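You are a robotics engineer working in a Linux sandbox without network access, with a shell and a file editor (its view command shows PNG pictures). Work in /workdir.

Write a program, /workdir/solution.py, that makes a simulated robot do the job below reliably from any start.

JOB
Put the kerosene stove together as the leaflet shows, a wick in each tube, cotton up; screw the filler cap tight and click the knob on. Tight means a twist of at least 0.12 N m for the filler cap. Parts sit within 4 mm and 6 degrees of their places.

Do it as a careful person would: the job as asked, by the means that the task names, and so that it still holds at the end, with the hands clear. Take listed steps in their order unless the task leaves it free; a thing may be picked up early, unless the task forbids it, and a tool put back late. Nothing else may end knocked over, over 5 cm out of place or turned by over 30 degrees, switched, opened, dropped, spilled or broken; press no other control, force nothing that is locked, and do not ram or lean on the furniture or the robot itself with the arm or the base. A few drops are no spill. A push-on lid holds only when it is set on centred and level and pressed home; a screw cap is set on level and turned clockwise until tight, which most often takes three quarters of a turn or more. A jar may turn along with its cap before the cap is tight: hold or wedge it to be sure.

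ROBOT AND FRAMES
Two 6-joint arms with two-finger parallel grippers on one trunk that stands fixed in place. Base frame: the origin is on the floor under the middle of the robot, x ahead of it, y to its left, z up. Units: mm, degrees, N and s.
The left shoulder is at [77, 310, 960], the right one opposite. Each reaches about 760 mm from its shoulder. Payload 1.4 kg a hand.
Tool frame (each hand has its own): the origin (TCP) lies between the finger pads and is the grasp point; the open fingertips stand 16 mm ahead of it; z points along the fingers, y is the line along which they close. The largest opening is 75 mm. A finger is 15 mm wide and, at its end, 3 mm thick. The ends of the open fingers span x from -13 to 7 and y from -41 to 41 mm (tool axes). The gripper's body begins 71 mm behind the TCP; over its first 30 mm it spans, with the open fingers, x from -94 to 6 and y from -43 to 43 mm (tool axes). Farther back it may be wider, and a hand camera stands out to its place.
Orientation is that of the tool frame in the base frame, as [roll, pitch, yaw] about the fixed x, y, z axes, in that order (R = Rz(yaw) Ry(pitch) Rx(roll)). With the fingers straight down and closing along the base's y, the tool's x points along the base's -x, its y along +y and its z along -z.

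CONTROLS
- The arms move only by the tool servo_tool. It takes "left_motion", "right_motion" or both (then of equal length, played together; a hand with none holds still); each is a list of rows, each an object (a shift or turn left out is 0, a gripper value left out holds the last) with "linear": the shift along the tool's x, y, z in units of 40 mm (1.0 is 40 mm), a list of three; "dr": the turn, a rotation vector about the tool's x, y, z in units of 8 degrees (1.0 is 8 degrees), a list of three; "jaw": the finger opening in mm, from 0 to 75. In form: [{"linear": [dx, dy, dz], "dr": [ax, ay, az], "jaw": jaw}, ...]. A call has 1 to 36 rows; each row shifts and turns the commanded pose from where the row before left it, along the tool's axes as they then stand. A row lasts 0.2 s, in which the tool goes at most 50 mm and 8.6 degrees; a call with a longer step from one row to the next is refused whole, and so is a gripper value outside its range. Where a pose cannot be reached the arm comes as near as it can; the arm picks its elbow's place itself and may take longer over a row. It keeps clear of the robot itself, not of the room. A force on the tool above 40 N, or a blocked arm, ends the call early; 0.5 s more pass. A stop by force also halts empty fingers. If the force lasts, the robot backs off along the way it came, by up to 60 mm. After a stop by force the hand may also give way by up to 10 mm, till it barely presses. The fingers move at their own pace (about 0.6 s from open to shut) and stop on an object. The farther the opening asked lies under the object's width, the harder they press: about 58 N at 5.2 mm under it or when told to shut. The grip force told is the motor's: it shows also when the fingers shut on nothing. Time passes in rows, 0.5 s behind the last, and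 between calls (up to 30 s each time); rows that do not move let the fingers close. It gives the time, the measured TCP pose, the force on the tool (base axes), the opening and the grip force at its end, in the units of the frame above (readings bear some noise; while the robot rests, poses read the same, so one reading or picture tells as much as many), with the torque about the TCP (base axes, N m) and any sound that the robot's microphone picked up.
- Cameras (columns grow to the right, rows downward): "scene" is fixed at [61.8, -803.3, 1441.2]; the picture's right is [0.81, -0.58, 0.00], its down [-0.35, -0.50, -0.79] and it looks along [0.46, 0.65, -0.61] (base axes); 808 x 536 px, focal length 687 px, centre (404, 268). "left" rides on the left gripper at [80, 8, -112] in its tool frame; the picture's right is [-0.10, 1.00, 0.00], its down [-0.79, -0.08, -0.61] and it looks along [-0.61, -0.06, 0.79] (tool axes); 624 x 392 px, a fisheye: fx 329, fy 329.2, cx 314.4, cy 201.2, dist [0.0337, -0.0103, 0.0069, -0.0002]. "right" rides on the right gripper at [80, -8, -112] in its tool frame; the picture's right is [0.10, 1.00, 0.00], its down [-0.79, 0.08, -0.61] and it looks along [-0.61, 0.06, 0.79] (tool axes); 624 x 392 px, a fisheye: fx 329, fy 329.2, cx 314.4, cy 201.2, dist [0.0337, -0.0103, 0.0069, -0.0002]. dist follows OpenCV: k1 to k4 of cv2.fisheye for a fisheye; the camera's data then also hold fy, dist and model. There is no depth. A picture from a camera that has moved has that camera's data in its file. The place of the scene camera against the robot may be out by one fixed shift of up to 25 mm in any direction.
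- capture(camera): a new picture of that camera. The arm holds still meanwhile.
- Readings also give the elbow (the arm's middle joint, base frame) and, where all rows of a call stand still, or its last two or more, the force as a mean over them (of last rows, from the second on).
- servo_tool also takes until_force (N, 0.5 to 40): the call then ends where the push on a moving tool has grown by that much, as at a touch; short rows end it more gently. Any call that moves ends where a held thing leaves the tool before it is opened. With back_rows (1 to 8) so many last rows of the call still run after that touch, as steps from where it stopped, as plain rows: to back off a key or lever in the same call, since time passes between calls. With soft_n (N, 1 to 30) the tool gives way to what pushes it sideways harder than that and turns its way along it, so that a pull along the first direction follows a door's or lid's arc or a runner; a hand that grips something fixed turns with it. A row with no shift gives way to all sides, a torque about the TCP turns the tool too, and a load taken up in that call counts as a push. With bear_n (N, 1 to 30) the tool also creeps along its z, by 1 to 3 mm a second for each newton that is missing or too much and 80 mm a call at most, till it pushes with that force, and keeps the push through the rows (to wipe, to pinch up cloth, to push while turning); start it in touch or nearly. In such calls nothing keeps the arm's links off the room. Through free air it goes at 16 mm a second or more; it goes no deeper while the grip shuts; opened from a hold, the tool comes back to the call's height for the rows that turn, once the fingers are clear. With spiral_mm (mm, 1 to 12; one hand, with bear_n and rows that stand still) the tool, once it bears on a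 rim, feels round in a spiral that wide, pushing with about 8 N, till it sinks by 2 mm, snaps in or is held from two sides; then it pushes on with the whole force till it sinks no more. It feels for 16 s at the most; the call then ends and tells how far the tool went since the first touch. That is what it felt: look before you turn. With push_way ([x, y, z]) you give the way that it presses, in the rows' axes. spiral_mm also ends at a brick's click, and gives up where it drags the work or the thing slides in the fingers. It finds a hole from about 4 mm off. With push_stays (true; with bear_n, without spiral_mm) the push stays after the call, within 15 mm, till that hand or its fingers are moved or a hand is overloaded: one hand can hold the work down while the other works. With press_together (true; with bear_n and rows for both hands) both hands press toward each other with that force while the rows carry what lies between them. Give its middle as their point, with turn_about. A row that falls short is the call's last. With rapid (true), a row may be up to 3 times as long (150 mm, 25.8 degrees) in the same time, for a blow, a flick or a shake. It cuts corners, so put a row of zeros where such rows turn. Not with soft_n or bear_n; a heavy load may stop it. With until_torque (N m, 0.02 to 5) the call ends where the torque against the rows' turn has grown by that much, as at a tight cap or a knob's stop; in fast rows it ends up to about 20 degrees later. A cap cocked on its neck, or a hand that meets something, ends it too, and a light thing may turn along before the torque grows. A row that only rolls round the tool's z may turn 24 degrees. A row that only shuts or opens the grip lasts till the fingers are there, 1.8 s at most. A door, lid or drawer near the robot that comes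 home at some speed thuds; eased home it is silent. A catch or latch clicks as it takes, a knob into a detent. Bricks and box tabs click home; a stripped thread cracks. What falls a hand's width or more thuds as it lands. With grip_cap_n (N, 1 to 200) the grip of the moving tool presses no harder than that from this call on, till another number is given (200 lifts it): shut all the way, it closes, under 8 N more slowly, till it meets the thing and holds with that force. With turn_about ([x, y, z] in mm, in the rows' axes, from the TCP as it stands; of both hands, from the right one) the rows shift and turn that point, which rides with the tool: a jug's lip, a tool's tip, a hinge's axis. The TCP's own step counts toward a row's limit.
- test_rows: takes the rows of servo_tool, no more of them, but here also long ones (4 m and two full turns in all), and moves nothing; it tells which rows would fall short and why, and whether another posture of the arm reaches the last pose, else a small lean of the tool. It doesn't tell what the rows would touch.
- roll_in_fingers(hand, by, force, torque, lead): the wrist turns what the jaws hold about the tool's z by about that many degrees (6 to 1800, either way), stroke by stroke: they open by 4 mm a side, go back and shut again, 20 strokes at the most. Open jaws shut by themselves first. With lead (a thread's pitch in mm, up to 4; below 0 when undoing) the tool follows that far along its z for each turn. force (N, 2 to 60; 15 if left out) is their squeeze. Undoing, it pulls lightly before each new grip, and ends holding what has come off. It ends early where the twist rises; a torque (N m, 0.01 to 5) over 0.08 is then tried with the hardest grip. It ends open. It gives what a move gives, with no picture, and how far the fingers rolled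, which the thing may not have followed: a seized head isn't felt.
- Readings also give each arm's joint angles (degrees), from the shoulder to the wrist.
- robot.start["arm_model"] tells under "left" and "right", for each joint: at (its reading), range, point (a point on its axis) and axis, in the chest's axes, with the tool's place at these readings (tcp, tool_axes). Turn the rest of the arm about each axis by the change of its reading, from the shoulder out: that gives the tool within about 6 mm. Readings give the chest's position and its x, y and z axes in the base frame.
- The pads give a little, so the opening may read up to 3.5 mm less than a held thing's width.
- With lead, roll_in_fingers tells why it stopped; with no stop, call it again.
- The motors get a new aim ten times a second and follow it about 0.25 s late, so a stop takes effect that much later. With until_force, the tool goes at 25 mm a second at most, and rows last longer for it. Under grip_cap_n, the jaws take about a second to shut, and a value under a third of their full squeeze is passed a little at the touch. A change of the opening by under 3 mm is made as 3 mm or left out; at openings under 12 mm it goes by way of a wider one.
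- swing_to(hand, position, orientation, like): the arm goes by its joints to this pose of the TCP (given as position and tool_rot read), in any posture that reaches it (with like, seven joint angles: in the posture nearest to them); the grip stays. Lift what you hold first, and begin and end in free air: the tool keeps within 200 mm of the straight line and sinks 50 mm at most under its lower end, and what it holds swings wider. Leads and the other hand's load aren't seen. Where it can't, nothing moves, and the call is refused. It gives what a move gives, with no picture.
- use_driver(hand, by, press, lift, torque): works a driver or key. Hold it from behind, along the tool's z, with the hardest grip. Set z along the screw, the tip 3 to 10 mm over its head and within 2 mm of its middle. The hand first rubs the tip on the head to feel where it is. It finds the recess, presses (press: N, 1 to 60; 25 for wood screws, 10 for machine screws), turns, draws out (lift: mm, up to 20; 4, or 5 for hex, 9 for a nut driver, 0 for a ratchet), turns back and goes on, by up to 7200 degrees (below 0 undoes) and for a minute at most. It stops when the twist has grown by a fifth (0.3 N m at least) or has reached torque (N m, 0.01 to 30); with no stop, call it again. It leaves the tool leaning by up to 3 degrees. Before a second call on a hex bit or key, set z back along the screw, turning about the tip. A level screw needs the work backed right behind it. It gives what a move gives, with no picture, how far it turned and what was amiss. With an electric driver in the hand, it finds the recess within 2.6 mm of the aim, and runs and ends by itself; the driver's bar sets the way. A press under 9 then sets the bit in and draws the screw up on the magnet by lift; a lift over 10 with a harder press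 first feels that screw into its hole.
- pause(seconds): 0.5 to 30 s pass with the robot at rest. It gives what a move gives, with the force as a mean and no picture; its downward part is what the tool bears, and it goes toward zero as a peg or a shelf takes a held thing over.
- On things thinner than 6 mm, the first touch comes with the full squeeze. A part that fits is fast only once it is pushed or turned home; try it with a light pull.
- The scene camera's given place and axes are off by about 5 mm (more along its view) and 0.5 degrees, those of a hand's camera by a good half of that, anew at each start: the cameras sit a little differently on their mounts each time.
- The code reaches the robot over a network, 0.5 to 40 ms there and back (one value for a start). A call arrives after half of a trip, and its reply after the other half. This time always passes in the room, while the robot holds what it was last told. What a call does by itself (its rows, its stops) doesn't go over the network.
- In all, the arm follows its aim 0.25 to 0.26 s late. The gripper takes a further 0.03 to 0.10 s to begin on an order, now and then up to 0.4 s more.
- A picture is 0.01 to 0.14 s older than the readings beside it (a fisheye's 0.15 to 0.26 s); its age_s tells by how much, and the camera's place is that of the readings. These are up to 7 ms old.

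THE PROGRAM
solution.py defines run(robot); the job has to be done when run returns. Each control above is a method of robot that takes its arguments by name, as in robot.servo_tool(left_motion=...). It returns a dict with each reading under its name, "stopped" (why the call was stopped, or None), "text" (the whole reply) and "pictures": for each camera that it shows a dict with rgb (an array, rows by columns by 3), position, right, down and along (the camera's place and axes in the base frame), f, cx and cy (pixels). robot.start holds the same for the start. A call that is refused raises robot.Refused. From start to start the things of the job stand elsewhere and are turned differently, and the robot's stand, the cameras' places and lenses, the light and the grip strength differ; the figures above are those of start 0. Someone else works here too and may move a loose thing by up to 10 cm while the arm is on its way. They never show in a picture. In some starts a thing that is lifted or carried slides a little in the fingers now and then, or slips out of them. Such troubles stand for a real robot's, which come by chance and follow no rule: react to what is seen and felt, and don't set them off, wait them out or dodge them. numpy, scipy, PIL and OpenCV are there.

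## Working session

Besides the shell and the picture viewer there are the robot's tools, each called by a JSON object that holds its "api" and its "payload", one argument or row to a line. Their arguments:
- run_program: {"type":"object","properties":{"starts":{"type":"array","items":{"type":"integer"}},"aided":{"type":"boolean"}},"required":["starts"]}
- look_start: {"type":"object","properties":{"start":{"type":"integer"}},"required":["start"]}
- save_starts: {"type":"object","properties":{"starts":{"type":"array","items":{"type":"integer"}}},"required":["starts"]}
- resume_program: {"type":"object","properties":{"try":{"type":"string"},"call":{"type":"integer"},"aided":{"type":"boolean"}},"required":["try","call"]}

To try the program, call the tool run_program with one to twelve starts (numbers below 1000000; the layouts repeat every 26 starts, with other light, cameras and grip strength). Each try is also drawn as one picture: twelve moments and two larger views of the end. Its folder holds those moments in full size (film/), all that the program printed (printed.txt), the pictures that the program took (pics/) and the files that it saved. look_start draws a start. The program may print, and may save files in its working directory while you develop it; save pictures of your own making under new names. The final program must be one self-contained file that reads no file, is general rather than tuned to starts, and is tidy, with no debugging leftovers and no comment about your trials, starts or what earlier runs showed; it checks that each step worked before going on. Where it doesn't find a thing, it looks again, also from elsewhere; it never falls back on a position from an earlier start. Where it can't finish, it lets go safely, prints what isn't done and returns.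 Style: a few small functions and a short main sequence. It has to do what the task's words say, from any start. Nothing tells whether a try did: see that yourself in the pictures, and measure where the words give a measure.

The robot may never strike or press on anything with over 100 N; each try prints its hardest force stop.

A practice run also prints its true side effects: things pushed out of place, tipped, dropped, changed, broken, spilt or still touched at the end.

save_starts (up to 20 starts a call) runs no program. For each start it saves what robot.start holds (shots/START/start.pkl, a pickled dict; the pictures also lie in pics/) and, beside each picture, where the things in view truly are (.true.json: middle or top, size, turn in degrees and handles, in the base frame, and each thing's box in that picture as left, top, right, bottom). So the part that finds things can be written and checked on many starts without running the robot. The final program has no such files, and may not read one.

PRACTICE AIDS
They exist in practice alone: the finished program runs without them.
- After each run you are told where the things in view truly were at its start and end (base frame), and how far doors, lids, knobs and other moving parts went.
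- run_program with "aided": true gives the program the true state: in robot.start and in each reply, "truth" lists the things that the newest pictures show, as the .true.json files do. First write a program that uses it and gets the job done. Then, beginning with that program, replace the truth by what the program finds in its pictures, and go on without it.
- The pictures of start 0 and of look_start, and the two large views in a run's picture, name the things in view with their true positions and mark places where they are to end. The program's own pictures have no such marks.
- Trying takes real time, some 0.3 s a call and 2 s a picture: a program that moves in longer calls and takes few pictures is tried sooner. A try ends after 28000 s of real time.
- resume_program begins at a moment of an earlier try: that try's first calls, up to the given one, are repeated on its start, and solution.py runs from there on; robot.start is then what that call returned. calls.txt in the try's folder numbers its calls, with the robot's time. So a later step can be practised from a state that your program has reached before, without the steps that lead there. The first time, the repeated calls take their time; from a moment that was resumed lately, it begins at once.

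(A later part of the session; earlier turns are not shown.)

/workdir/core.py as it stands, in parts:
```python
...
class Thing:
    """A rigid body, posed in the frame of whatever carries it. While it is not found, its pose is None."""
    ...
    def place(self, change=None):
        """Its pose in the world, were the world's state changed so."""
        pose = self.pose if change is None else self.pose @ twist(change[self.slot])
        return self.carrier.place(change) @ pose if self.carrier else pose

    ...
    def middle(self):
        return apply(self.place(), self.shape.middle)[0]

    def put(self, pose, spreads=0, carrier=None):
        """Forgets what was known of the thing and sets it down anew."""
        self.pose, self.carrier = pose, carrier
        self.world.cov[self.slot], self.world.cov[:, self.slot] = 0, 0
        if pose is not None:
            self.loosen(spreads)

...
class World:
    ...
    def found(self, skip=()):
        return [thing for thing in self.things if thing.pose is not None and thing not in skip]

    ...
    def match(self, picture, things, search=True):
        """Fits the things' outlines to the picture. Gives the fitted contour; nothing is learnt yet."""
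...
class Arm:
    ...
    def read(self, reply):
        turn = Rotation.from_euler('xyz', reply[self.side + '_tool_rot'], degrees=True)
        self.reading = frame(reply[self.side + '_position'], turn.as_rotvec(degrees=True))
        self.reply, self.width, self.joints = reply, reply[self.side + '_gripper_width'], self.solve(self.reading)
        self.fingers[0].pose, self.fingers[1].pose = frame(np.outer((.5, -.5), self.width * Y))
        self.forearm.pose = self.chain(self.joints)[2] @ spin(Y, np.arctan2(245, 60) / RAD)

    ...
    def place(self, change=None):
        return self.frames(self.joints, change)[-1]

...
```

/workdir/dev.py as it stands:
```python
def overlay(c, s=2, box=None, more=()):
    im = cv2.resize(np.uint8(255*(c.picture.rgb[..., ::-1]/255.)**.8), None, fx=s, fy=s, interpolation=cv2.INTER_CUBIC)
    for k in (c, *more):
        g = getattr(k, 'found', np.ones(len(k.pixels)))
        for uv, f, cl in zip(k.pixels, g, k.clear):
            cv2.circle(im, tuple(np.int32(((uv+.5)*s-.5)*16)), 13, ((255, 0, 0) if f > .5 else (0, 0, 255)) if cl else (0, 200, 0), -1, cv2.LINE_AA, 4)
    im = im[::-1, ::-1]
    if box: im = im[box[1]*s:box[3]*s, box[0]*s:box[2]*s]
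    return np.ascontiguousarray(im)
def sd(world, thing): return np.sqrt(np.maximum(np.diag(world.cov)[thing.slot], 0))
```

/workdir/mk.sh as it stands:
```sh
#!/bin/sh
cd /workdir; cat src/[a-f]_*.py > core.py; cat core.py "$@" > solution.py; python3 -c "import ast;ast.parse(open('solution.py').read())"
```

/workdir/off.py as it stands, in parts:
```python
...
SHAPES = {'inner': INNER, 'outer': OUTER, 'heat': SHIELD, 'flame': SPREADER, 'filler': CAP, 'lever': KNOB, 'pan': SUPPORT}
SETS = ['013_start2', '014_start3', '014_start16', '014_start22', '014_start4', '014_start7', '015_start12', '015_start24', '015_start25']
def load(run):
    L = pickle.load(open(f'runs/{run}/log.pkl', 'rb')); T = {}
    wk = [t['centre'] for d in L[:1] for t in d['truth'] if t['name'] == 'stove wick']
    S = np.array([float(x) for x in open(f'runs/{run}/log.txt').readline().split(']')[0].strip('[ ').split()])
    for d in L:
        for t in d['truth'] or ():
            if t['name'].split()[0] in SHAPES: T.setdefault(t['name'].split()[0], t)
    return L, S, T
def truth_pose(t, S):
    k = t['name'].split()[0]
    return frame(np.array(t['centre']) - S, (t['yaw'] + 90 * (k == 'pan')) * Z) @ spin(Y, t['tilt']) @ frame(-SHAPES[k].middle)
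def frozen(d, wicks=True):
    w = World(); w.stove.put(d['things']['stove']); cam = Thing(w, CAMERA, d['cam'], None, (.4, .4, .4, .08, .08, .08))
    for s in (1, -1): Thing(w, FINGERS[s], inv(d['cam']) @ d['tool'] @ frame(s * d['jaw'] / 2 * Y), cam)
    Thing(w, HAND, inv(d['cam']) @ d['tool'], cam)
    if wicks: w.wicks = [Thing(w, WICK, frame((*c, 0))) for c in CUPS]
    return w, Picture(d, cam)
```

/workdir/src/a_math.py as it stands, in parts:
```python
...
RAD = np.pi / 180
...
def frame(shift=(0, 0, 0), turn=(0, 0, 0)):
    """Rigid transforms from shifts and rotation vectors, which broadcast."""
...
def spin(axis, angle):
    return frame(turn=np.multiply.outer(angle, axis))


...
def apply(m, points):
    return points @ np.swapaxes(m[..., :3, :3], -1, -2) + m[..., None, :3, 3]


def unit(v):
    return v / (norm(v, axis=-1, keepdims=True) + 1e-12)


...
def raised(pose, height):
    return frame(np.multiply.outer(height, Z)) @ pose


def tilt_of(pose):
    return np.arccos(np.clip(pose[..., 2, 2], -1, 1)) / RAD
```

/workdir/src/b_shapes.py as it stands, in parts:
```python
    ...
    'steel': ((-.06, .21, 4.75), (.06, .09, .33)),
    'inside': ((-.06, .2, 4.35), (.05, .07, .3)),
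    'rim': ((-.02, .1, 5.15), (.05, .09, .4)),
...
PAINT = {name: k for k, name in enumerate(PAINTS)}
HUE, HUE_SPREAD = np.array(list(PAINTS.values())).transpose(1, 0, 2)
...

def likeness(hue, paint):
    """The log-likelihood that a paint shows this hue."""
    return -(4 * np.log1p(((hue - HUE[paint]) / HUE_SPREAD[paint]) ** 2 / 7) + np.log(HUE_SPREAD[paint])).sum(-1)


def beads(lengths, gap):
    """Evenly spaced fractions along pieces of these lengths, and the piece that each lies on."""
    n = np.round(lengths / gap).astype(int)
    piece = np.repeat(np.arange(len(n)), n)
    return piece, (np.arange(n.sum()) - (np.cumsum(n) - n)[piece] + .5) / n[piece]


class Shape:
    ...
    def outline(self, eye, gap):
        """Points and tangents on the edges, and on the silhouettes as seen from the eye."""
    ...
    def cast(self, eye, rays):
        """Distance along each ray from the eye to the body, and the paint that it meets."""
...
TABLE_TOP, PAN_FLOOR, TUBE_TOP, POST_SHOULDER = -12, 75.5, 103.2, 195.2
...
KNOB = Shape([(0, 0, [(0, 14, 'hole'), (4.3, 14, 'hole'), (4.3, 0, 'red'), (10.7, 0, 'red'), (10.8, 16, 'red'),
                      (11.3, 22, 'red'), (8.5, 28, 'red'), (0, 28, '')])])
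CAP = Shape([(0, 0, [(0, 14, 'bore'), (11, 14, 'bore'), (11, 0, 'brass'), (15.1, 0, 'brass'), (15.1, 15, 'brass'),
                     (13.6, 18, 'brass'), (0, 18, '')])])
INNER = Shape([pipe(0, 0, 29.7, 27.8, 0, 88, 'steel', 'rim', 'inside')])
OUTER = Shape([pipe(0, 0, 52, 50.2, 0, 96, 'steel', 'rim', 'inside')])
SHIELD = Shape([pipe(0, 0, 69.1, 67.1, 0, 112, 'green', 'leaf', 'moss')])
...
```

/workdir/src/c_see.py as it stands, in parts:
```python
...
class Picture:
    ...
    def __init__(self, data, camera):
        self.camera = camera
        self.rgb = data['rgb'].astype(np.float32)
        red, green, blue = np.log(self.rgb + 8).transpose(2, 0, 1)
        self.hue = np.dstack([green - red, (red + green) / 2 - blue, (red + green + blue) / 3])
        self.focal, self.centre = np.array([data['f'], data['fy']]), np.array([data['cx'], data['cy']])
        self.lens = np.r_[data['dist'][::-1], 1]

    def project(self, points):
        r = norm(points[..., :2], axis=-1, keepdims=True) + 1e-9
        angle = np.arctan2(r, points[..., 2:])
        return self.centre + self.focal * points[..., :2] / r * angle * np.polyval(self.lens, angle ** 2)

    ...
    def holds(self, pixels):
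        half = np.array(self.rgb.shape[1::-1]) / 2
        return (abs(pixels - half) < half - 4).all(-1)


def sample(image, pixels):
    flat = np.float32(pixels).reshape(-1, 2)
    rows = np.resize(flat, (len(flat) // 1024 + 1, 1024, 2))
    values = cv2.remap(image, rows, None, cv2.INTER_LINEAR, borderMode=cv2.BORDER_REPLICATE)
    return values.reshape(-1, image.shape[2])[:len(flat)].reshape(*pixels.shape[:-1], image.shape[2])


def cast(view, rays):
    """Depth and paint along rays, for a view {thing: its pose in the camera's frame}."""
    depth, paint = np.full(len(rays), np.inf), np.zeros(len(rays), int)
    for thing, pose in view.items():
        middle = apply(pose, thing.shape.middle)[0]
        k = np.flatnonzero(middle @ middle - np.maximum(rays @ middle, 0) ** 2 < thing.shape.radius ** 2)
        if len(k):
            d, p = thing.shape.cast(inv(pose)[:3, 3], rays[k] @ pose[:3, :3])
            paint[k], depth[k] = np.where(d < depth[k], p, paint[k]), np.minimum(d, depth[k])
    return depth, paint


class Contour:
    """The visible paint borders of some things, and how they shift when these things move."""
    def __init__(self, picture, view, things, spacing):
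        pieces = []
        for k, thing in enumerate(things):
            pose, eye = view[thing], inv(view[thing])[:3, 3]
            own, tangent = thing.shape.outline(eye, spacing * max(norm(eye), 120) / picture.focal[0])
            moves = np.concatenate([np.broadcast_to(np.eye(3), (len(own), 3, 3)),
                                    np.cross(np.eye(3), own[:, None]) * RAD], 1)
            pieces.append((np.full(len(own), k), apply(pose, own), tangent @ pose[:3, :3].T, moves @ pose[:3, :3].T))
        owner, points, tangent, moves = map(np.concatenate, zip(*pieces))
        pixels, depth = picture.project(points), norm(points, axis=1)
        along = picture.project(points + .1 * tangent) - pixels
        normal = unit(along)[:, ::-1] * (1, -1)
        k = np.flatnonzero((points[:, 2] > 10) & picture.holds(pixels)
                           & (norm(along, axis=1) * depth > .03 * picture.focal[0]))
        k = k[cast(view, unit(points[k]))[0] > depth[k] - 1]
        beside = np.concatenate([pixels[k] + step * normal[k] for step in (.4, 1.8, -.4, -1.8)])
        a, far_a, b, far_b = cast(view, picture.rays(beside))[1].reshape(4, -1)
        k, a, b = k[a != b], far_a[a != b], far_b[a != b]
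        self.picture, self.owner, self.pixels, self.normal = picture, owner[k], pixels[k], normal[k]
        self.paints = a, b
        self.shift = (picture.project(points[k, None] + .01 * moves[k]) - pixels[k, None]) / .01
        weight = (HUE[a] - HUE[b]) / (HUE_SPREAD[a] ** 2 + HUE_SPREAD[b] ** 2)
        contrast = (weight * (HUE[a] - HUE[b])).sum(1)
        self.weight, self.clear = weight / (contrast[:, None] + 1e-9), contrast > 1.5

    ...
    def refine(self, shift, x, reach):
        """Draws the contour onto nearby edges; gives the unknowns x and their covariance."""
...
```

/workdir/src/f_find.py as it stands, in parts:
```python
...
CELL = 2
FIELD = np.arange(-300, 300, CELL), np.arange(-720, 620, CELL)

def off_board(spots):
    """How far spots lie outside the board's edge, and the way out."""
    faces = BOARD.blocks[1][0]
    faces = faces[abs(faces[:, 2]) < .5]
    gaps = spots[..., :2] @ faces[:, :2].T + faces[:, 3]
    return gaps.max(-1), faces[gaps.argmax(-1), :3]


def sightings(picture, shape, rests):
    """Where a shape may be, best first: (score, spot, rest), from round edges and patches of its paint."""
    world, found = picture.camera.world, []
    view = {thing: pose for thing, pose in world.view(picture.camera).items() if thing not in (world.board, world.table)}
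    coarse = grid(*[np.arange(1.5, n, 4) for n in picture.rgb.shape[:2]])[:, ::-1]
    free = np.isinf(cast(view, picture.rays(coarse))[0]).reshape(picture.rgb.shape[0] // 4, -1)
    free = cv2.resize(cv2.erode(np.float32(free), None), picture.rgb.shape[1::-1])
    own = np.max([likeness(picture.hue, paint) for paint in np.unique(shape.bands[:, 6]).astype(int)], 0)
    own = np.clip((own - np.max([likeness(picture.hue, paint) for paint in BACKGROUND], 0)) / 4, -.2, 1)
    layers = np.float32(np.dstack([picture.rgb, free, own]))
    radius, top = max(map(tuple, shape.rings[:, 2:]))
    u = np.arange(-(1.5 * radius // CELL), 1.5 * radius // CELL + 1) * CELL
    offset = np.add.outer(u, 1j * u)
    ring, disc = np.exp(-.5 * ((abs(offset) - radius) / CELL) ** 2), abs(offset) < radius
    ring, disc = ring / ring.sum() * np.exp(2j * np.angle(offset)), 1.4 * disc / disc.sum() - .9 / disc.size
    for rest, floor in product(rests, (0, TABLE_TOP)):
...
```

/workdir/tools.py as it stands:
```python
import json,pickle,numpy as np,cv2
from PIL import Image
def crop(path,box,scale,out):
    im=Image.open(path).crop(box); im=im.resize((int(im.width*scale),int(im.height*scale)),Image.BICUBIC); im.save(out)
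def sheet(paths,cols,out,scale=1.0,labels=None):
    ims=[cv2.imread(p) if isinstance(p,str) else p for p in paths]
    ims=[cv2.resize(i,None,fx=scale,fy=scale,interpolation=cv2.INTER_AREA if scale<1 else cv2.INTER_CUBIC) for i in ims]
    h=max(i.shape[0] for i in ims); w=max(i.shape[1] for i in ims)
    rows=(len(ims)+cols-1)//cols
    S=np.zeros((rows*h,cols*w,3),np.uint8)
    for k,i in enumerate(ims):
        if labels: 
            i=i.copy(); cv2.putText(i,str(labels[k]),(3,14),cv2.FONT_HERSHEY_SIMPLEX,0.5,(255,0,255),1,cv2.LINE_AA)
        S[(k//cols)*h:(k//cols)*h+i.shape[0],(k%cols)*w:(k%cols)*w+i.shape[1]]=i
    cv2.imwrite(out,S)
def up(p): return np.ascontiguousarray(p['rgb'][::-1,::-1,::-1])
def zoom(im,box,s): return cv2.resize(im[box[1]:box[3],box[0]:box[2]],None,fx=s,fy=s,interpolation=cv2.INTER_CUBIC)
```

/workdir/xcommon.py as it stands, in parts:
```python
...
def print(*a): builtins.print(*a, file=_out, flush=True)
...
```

View /workdir/v/a.jpg

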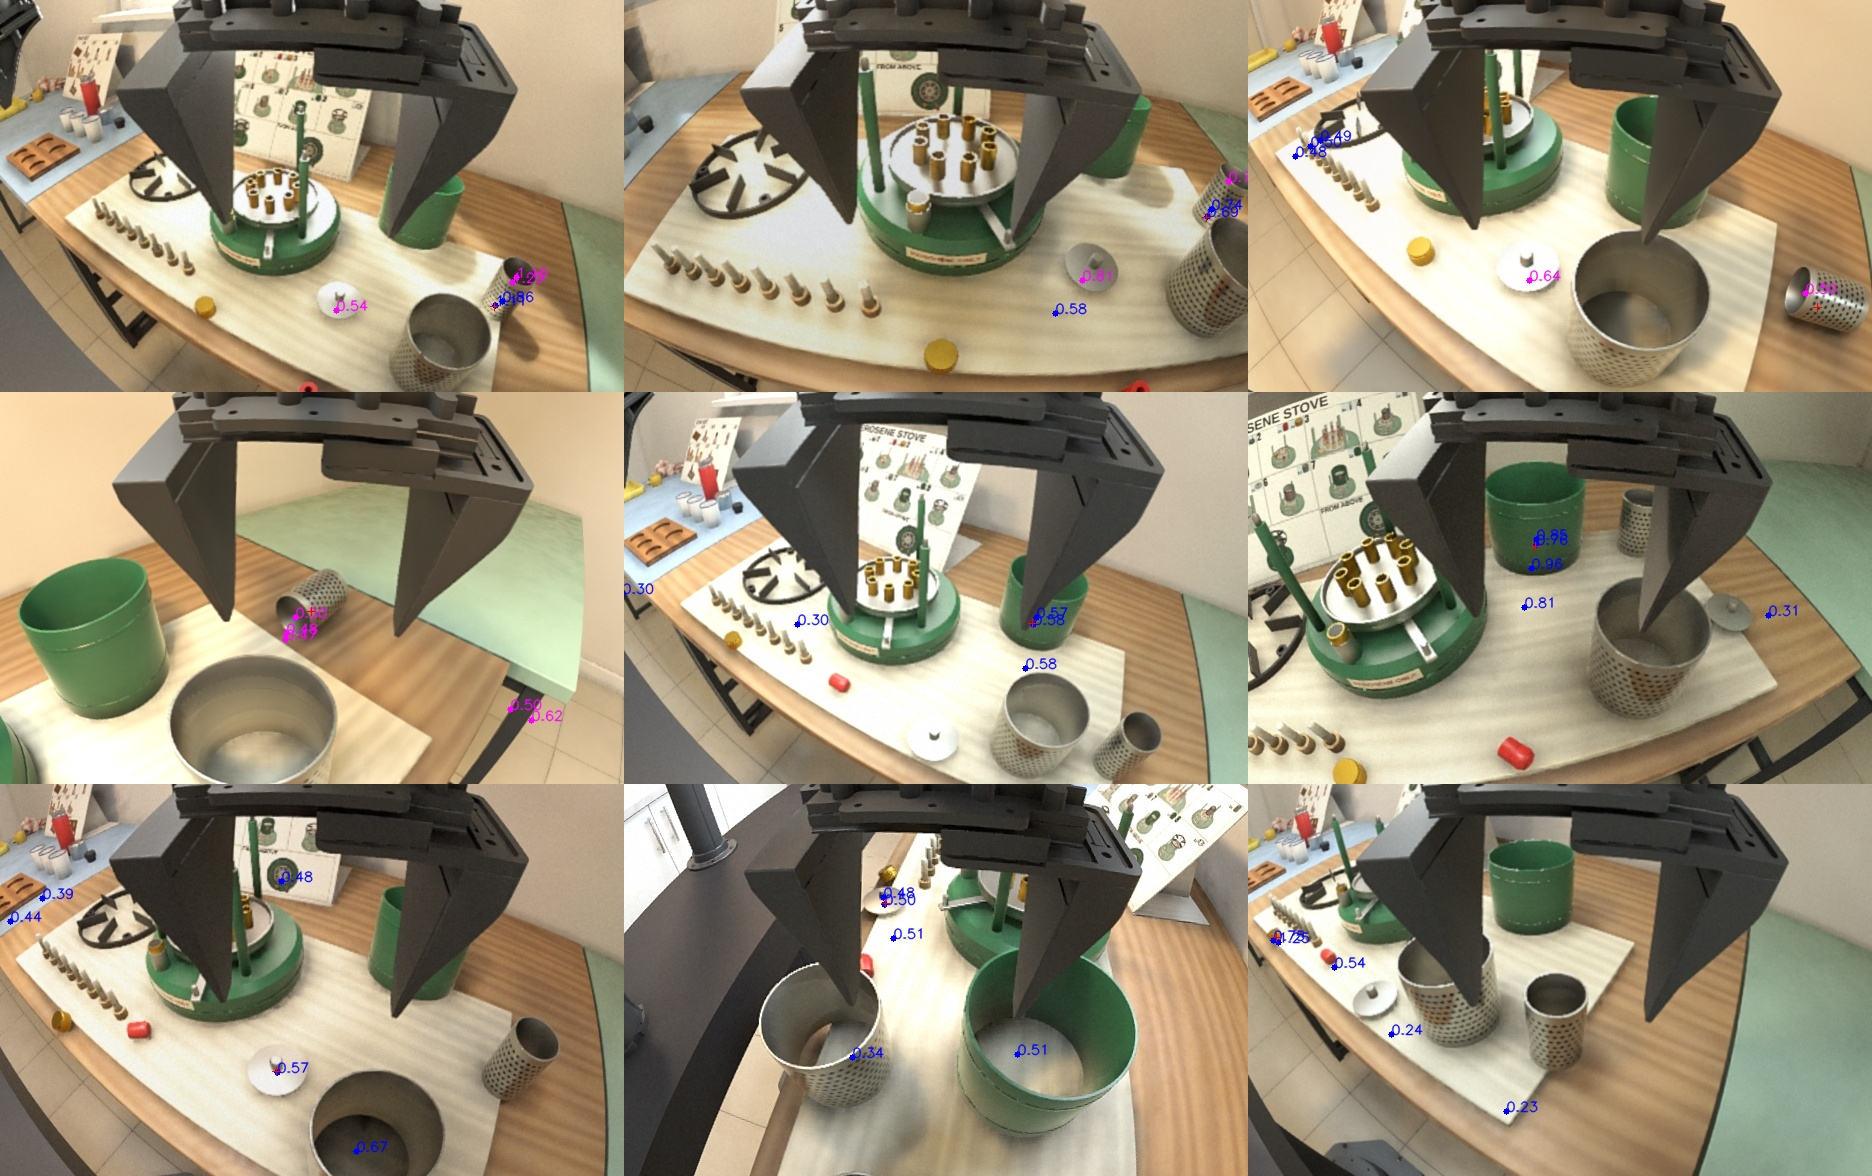

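```bash
cd /workdir && python3 - <<'E'
p='src/f_find.py'; s=open(p).read()
s+='''def lying(shape):
    return frame((-shape.middle[2], 0, shape.rings[:, 2].max()), 90 * Y)


def flipped(shape):
    return frame(2 * shape.middle[2] * Z, 180 * X)


def resting(shape, spot, rest):
    """Poses at a spot: on the board, on the table, or tipped over the board's edge."""
    outside, way = off_board(spot)
    reach = shape.rings[:, 2].max()
    poses = [frame(spot) @ rest] * (outside < 6) + [frame(spot + TABLE_TOP * Z) @ rest] * (outside > reach - 8)
    if -4 < outside < reach and tilt_of(rest) < 45:
        sine = -TABLE_TOP / max(reach + outside - 4, 20)
        foot = spot + (TABLE_TOP + reach * sine) * Z - way * sine * shape.middle[2]
        poses.append(frame(foot, np.cross(Z, way) * np.arcsin(sine) / RAD) @ rest)
    return poses


def patch(picture, thing, change=None):
    """The share of the thing that is in sight, and how well the picture has its paint there."""
    view = thing.world.view(picture.camera, change)
    pose = view.pop(thing)
    rays = unit(apply(pose, thing.shape.middle + thing.shape.radius * BALL))
    (depth, paint), (other, behind) = cast({thing: pose}, rays), cast(view, rays)
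    pixels = picture.project(rays)
    shows, hue = (depth < other) & picture.holds(pixels), sample(picture.hue, pixels)
    gain = np.clip((likeness(hue, paint) - likeness(hue, behind)) / 4, -1, 1)
    return shows.sum() / (np.isfinite(depth).sum() + 1), gain[shows].sum() / (shows.sum() + 5)


'''
s=s.replace("FIELD = np","BALL = unit(np.random.default_rng(0).normal(size=(1000, 4)))[:, :3]\nFIELD = np")
s=s.replace("[frame(spot) @ rest] * (outside < 6) + [frame(spot + TABLE_TOP * Z) @ rest] * (outside > reach - 8)","[raised(frame(spot) @ rest, z) for z, fits in ((0, outside < 6), (TABLE_TOP, outside > reach - 8)) if fits]")
open(p,'w').write(s)
E
./mk.sh
cat > t18.py <<'E'
from off import *
import sys
REST={k:[frame()] for k in SHAPES}; REST['lever']=[lying(KNOB),flipped(KNOB),frame()]; REST['inner'].append(lying(INNER))
def yaws(k,rest):
    if k=='pan': return range(0,120,20)
    if abs(tilt_of(rest)-90)<1: return range(0,180 if k=='inner' else 360,30)
    return [0]
def hyps(w,p,t,k):
    out=[]; seen=[]
    for sc,spot,rest in sightings(p,t.shape,REST[k]):
        if any(r is rest and norm(s-spot)<8 for s,r in seen) or sum(r is rest for s,r in seen)>=(3 if len(REST[k])==1 else 2 if k=='inner' else 1): continue
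        seen.append((spot,rest))
        for y in yaws(k,rest):
            for P in resting(t.shape,spot,spin(Z,y)@rest):
                tip=5<tilt_of(P)<45; s=3+.25*min(t.shape.radius,40)
                t.put(P,(s,s,.5+2*tip,5*tip,5*tip,12*(len(yaws(k,rest))>1))); c=w.match(p,[t]); sh,g=patch(p,t,c.change)
                out.append(dict(sc=sc,q=c.quality,share=sh,g=g,pose=t.place(c.change),mid=apply(t.place(c.change),t.shape.middle)[0],n=len(c.pixels),sur=c.surprise,cam=p.camera.place()[:3,3]))
    t.put(None); return out
R=[]; t0=time.time()
for run in SETS[int(sys.argv[1])::2]:
    L,S,T=load(run)
    for i,d in enumerate(L[:13]):
        if i==0: continue
        w,p=frozen(d); P={k:Thing(w,SHAPES[k]) for k in T}
        for k in ('heat','pan','filler','lever','outer','inner','flame'):
            if k not in T: continue
            if i<6 or d['tag']==k:
                c=np.array(T[k]['centre'])-S
                for h in hyps(w,p,P[k],k): h.update(run=run,i=i,k=k,err=h['mid']-c,tilt=T[k]['tilt'],close=i>=6); R.append(h)
            P[k].put(truth_pose(T[k],S))
print(time.time()-t0); pickle.dump(R,open(f'hyp{sys.argv[1]}.pkl','wb'))
E
export OMP_NUM_THREADS=1 OPENBLAS_NUM_THREADS=1; (python3 t18.py 0 2>&1 | grep -v Warn | tail -5 &  python3 t18.py 1 2>&1 | grep -v Warn | tail -5; wait)
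cat > t19.py <<'E'
from off import *
R=pickle.load(open('hyp0.pkl','rb'))+pickle.load(open('hyp1.pkl','rb'))
for k in SHAPES:
  for close in (0,1):
    G={}
    for h in R:
        if h['k']==k and h['close']==close and h['share']>.6: h['s']=h['q']+.3*h['g']; h['ok']=norm(h['err'])<7 and abs(tilt_of(h['pose'])-h['tilt'])%180<15 or (k=='inner' and norm(h['err'])<7); G.setdefault((h['run'],h['i']),[]).append(h)
    tr=[max((h for h in v if h['ok']),key=lambda h:h['s']) for v in G.values() if any(h['ok'] for h in v)]; fa=[max((h for h in v if not h['ok']),key=lambda h:h['s']) for v in G.values() if any(not h['ok'] for h in v)]
    bad=[(r[4:],i) for (r,i),v in G.items() if any(h['ok'] for h in v) and not max(v,key=lambda h:h['s'])['ok']]
    f=lambda v,n,q:np.percentile([h[n] for h in v] or [0],q)
    print(f'{k:7}',close,len(tr),'q',f(tr,'q',(0,10,50)),'g',f(tr,'g',(0,10,50)),'s',f(tr,'s',(0,10,50)),'e',np.percentile([norm(h['err']) for h in tr],(50,100)),'| false',len(fa),'q',f(fa,'q',(50,90,100)),'s',f(fa,'s',(50,90,100)),bad)
E
python3 t19.py
```

```text
147.58348965644836
195.49523329734802
inner   0 22 q [0.47 0.54 0.64] g [0.11 0.4  0.57] s [0.6  0.68 0.8 ] e [1.79 5.23] | false 45 q [0.5  0.59 0.68] s [0.68 0.84 0.89] [('start16', 5), ('start3', 5)]
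inner   1 8 q [0.48 0.5  0.55] g [0.29 0.44 0.6 ] s [0.63 0.66 0.7 ] e [1.14 2.9 ] | false 8 q [0.37 0.46 0.53] s [0.49 0.66 0.76] [('start7', 9)]
outer   0 30 q [0.45 0.51 0.6 ] g [0.28 0.53 0.74] s [0.66 0.72 0.83] e [1.49 4.2 ] | false 37 q [0.27 0.4  0.72] s [0.34 0.53 0.94] [('start7', 1)]
outer   1 9 q [0.42 0.47 0.54] g [0.58 0.65 0.78] s [0.64 0.71 0.78] e [0.98 1.49] | false 7 q [0.24 0.41 0.43] s [0.42 0.5  0.51] []
heat    0 27 q [0.52 0.59 0.67] g [0.65 0.88 0.94] s [0.72 0.87 0.96] e [2.55 6.24] | false 35 q [0.25 0.73 0.81] s [0.1  1.01 1.1 ] [('start2', 1), ('start2', 2), ('start4', 3), ('start4', 4), ('start24', 3)]
heat    1 9 q [0.58 0.59 0.63] g [0.83 0.85 0.89] s [0.85 0.85 0.89] e [1.8  2.45] | false 7 q [0.19 0.4  0.41] s [0.41 0.63 0.65] []
flame   0 29 q [0.68 0.69 0.87] g [-0.17 -0.05  0.39] s [0.64 0.82 0.94] e [1.43 6.58] | false 45 q [0.25 0.35 0.76] s [0.43 0.52 0.92] []
flame   1 8 q [0.72 0.76 0.89] g [0.02 0.15 0.42] s [0.88 0.91 1.  ] e [1.19 2.82] | false 9 q [0.24 0.32 0.34] s [0.31 0.49 0.58] []
filler  0 29 q [0.54 0.67 0.76] g [-0.38  0.63  0.9 ] s [0.43 0.88 1.04] e [1.   6.71] | false 45 q [0.39 0.67 0.71] s [0.57 0.93 0.97] [('start12', 5)]
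filler  1 8 q [0.39 0.57 0.72] g [-0.3   0.54  0.94] s [0.3  0.74 1.  ] e [0.79 1.54] | false 9 q [0.35 0.55 0.57] s [0.51 0.83 0.85] []
lever   0 25 q [0.38 0.62 0.77] g [-0.16  0.65  0.95] s [0.33 0.84 1.05] e [1.28 6.23] | false 40 q [0.4  0.62 0.78] s [0.55 0.82 1.07] [('start16', 2)]
lever   1 9 q [0.76 0.77 0.79] g [0.82 0.89 0.98] s [1.01 1.05 1.08] e [1.18 2.09] | false 9 q [0.37 0.54 0.55] s [0.65 0.79 0.8 ] []
pan     0 29 q [0.72 0.74 0.82] g [0.38 0.53 0.65] s [0.89 0.91 1.  ] e [1.29 2.61] | false 31 q [0.11 0.21 0.33] s [0.18 0.35 0.43] []
pan     1 9 q [0.69 0.72 0.77] g [0.45 0.56 0.7 ] s [0.86 0.91 0.98] e [0.76 1.2 ] | false 4 q [0.13 0.15 0.15] s [0.04 0.25 0.32] []
```

```bash
cd /workdir && cat > t20.py <<'E'
from off import *
R=pickle.load(open('hyp0.pkl','rb'))+pickle.load(open('hyp1.pkl','rb'))
for h in R: h['s']=h['q']+.3*h['g']
def show(h,half=65):
    L,S,T=load(h['run']); w,p=frozen(L[h['i']]); t=Thing(w,SHAPES[h['k']],h['pose']); c=Contour(p,w.view(p.camera),[t],3); c.refine(np.zeros((len(c.pixels),1,2)),np.zeros(1),2)
    u,v=np.int32((623,391)-p.project(apply(inv(p.camera.place()),h['mid']))[0]); u=np.clip(u,half,624-half); v=np.clip(v,half,392-half)
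    im=overlay(c,3,(u-half,v-half,u+half,v+half)); cv2.putText(im,f"{h['run'][9:]}/{h['i']} q{h['q']:.2f} g{h['g']:.2f} e{norm(h['err']):.0f} t{tilt_of(h['pose']):.0f}/{h['tilt']}",(3,16),0,.55,(255,0,255),1,16); return im
if __name__=='__main__':
    ims=[]; seen=set()
    for h in sorted((h for h in R if h['k']=='inner' and h['share']>.6 and norm(h['err'])>12),key=lambda h:-h['s']):
        if (h['run'],h['i']) not in seen and len(ims)<7: seen.add((h['run'],h['i'])); ims.append(show(h))
    for k,runs in (('inner',('014_start7','014_start22','015_start24','015_start25')),('filler',('014_start16','015_start12','015_start24','014_start3'))):
        for r in runs: ims.append(show(max((h for h in R if h['k']==k and h['run']==r and h['close']),key=lambda h:h['s']*(norm(h['err'])<15)),65 if k=='inner' else 65))
    sheet(ims,5,'v/a.jpg')
E
python3 t20.py
```

```text
(no output)
```

View /workdir/v/a.jpg

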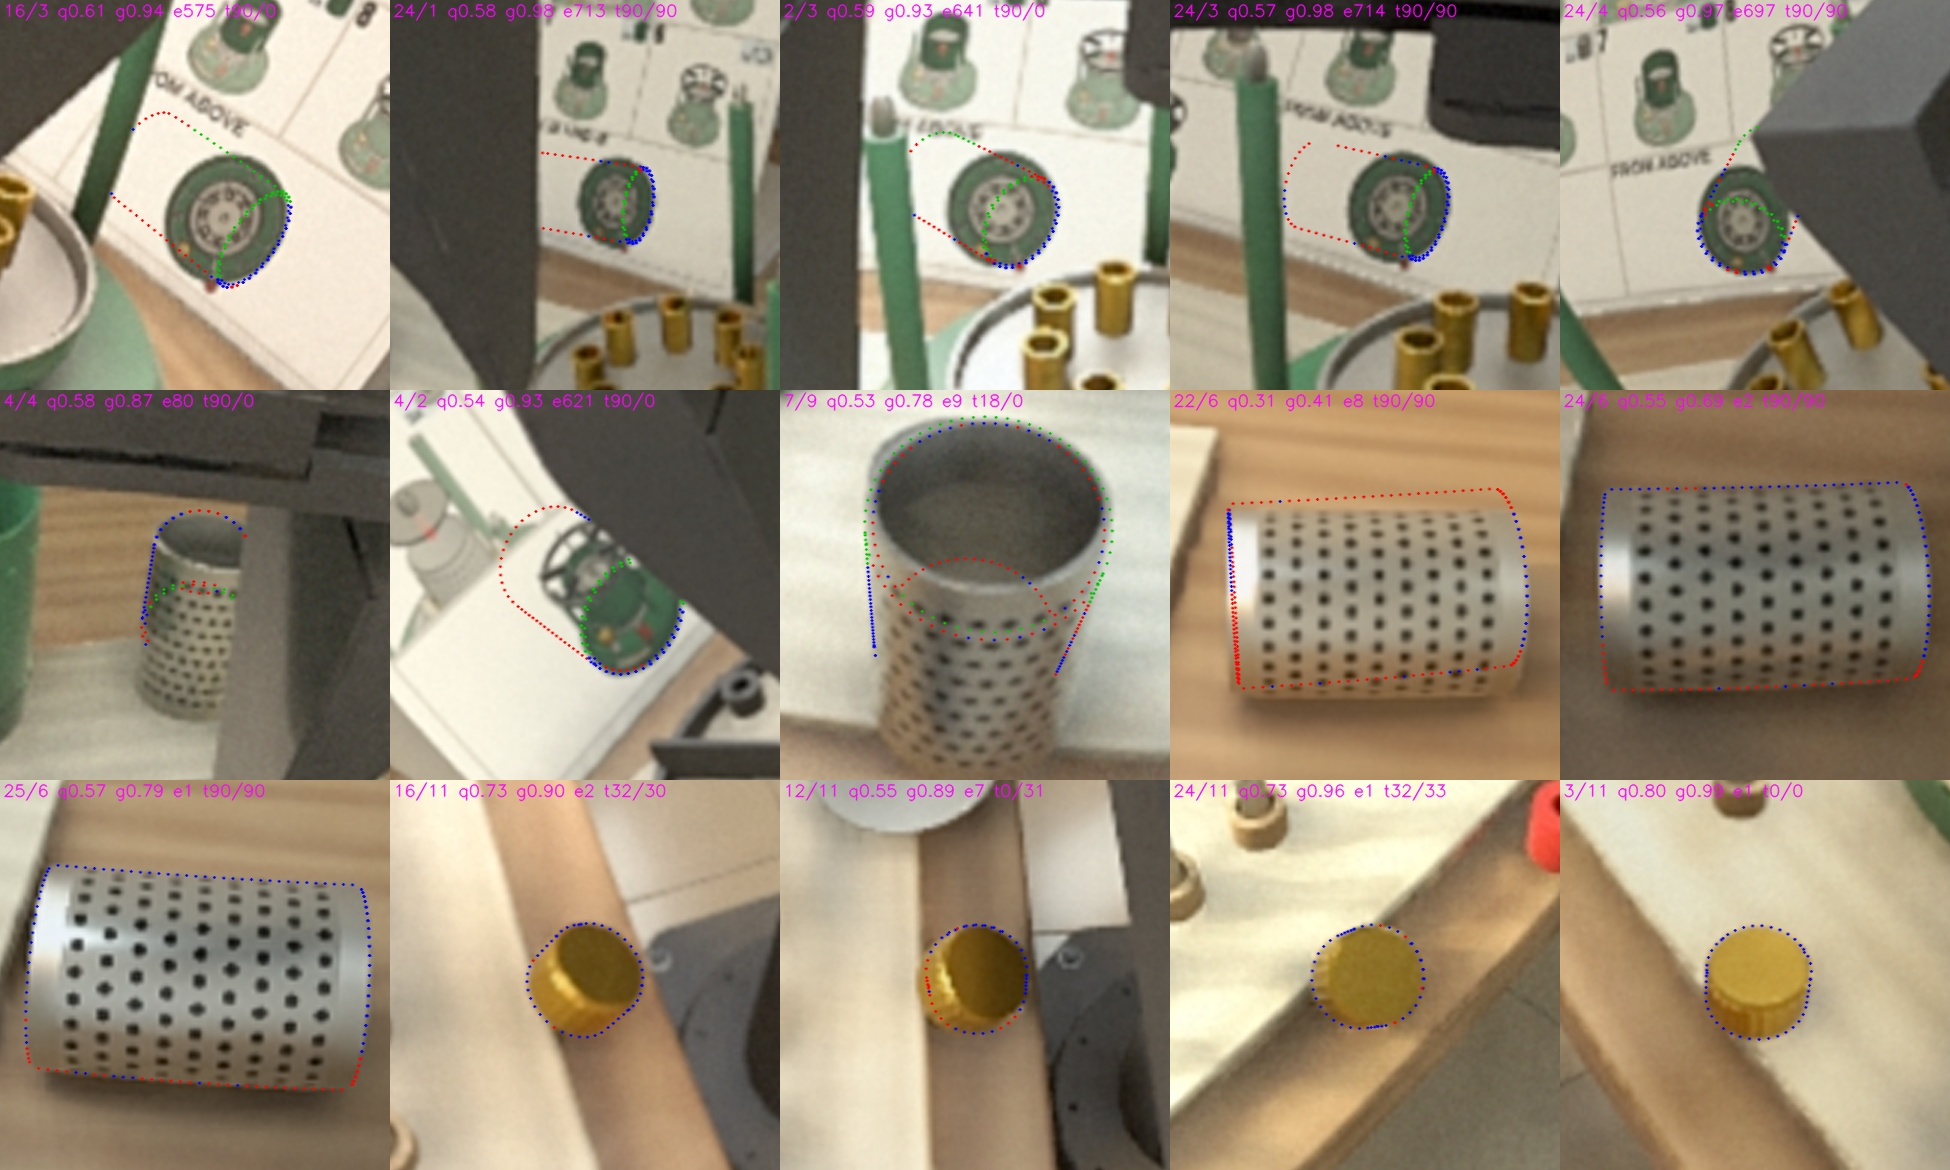

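```bash
cd /workdir && python3 - <<'E'
p='src/b_shapes.py'; s=open(p).read()
s=s.replace("""    'bore':""","""    'gilt': ((-.2, 1.1, 4.75), (.13, .4, .45)),
    'bore':""")
s=s.replace("""    'inside':""","""    'dotted': ((-.08, .24, 4.7), (.06, .1, .33)),
    'inside':""")
s=s.replace("(13.6, 18, 'brass'), (0, 18, '')","(13.6, 18, 'gilt'), (0, 18, '')")
s=s.replace("0, 88, 'steel', 'rim'","0, 88, 'dotted', 'rim'").replace("0, 96, 'steel', 'rim'","0, 96, 'dotted', 'rim'")
a=s.index("\n\ndef likeness"); b=s.index("\n\ndef beads")
s=s[:a]+s[b:]
open(p,'w').write(s)
p='src/c_see.py'; s=open(p).read()
s=s.replace("""        self.focal, self.centre =""","""        strokes = np.uint8([np.eye(11), np.eye(11)[::-1], np.eye(11)[[5] * 11], np.eye(11)[[5] * 11].T])
        around = np.min([cv2.morphologyEx(green, cv2.MORPH_CLOSE, stroke) for stroke in strokes], 0)
        self.looks = np.dstack([self.hue, cv2.GaussianBlur(np.float32(around - green > .25), (0, 0), 5)])
        self.focal, self.centre =""")
s=s.replace('''def cast(view, rays):''','''def likeness(looks, paint):
    """The log-likelihood that a paint shows this hue and this density of dark dots."""
    misses = 4 * np.log1p(((looks[..., :3] - HUE[paint]) / HUE_SPREAD[paint]) ** 2 / 7) + np.log(HUE_SPREAD[paint])
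    return (paint == PAINT['dotted']) * np.minimum(200 * looks[..., 3] - 4, 5) - misses.sum(-1)


def cast(view, rays):''')
s=s.replace("""thing.shape.outline(eye, spacing * max(norm(eye), 120) / picture.focal[0])
""","""thing.shape.outline(eye, .7 * spacing * max(norm(eye), 120) / picture.focal[0])
""")
s=s.replace("""        k = np.flatnonzero((points[:, 2] > 10) & picture.holds(pixels)
                           & (norm(along, axis=1) * depth > .03 * picture.focal[0]))
""","""        run = np.cumsum(np.minimum(norm(np.diff(pixels, axis=0, prepend=0), axis=1) / spacing, 1)) // 1
        k = np.flatnonzero((points[:, 2] > 10) & picture.holds(pixels) & (np.diff(run, prepend=0) > 0))
""")
s=s.replace("        self.paints = a, b\n","")
open(p,'w').write(s)
p='src/f_find.py'; s=open(p).read()
s=s.replace("""    view = {thing: pose for thing, pose in world.view(picture.camera).items() if thing not in (world.board, world.table)}
""","""    view = {thing: inv(picture.camera.place()) @ thing.place() for thing in world.found((world.board, world.table))}
""")
s=s.replace("likeness(picture.hue,","likeness(picture.looks,").replace("shows, hue = (depth < other) & picture.holds(pixels), sample(picture.hue, pixels)","shows, looks = (depth < other) & picture.holds(pixels), sample(picture.looks, pixels)").replace("likeness(hue, paint) - likeness(hue, behind)","likeness(looks, paint) - likeness(looks, behind)")
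s=s.replace("np.arange(-300, 300, CELL)","np.arange(-300, 260, CELL)")
s=s.replace("if -4 < outside < reach and","if -12 < outside < reach + 8 and").replace("max(reach + outside - 4, 20)","max(reach + max(outside, 0) - 2, 22)")
open(p,'w').write(s)
E
./mk.sh; export OMP_NUM_THREADS=1 OPENBLAS_NUM_THREADS=1; (python3 t18.py 0 2>&1 | grep -v Warn | tail -5 &  python3 t18.py 1 2>&1 | grep -v Warn | tail -5; wait); python3 t19.py
```

```text
137.28189134597778
183.740496635437
inner   0 20 q [0.45 0.51 0.64] g [0.09 0.51 0.81] s [0.61 0.7  0.86] e [1.99 5.81] | false 44 q [0.48 0.64 0.83] s [0.52 0.8  0.95] [('start16', 1), ('start16', 4), ('start3', 5), ('start7', 1)]
inner   1 8 q [0.52 0.52 0.56] g [0.61 0.72 0.85] s [0.74 0.74 0.82] e [1.14 2.8 ] | false 9 q [0.32 0.41 0.48] s [0.46 0.62 0.74] []
outer   0 27 q [0.47 0.53 0.61] g [0.02 0.49 0.77] s [0.58 0.69 0.81] e [1.41 4.18] | false 38 q [0.25 0.42 0.74] s [0.23 0.5  0.9 ] [('start7', 1)]
outer   1 8 q [0.45 0.52 0.58] g [0.74 0.77 0.84] s [0.69 0.76 0.84] e [0.97 1.91] | false 8 q [0.16 0.36 0.4 ] s [0.25 0.39 0.47] []
heat    0 26 q [0.54 0.57 0.67] g [0.65 0.85 0.94] s [0.76 0.86 0.95] e [2.14 6.43] | false 35 q [0.26 0.72 0.81] s [0.09 1.01 1.1 ] [('start2', 1), ('start2', 2), ('start16', 2), ('start4', 3), ('start4', 4), ('start24', 3)]
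heat    1 9 q [0.61 0.61 0.64] g [0.83 0.84 0.89] s [0.88 0.89 0.91] e [1.62 4.3 ] | false 7 q [0.2  0.29 0.39] s [0.38 0.5  0.63] []
flame   0 29 q [0.67 0.69 0.88] g [-0.16 -0.05  0.39] s [0.62 0.82 0.95] e [1.4 4.3] | false 45 q [0.28 0.36 0.74] s [0.32 0.56 0.9 ] [('start4', 4)]
flame   1 9 q [0.73 0.78 0.91] g [-0.21 -0.03  0.35] s [0.86 0.89 0.98] e [1.19 2.71] | false 9 q [0.24 0.29 0.32] s [0.24 0.46 0.46] []
filler  0 29 q [0.57 0.68 0.75] g [0.01 0.65 0.91] s [0.67 0.86 1.04] e [0.83 5.28] | false 45 q [0.54 0.65 0.69] s [0.67 0.9  0.95] [('start16', 3), ('start7', 1)]
filler  1 8 q [0.68 0.69 0.75] g [0.88 0.89 0.95] s [0.96 0.97 1.03] e [0.71 1.78] | false 9 q [0.49 0.54 0.58] s [0.76 0.82 0.87] []
lever   0 25 q [0.35 0.57 0.76] g [-0.22  0.65  0.95] s [0.29 0.79 1.05] e [1.32 6.32] | false 40 q [0.41 0.6  0.77] s [0.57 0.82 1.06] [('start16', 2), ('start12', 4), ('start7', 2)]
lever   1 9 q [0.75 0.77 0.78] g [0.83 0.9  0.98] s [1.   1.05 1.07] e [1.35 2.74] | false 9 q [0.42 0.55 0.6 ] s [0.7  0.81 0.9 ] []
pan     0 29 q [0.71 0.75 0.82] g [0.38 0.53 0.66] s [0.88 0.92 1.01] e [1.31 2.68] | false 30 q [0.11 0.2  0.27] s [0.18 0.28 0.37] []
pan     1 9 q [0.68 0.71 0.77] g [0.45 0.57 0.7 ] s [0.86 0.9  0.98] e [0.77 1.2 ] | false 2 q [0.13 0.15 0.16] s [0.01 0.06 0.07] []
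```

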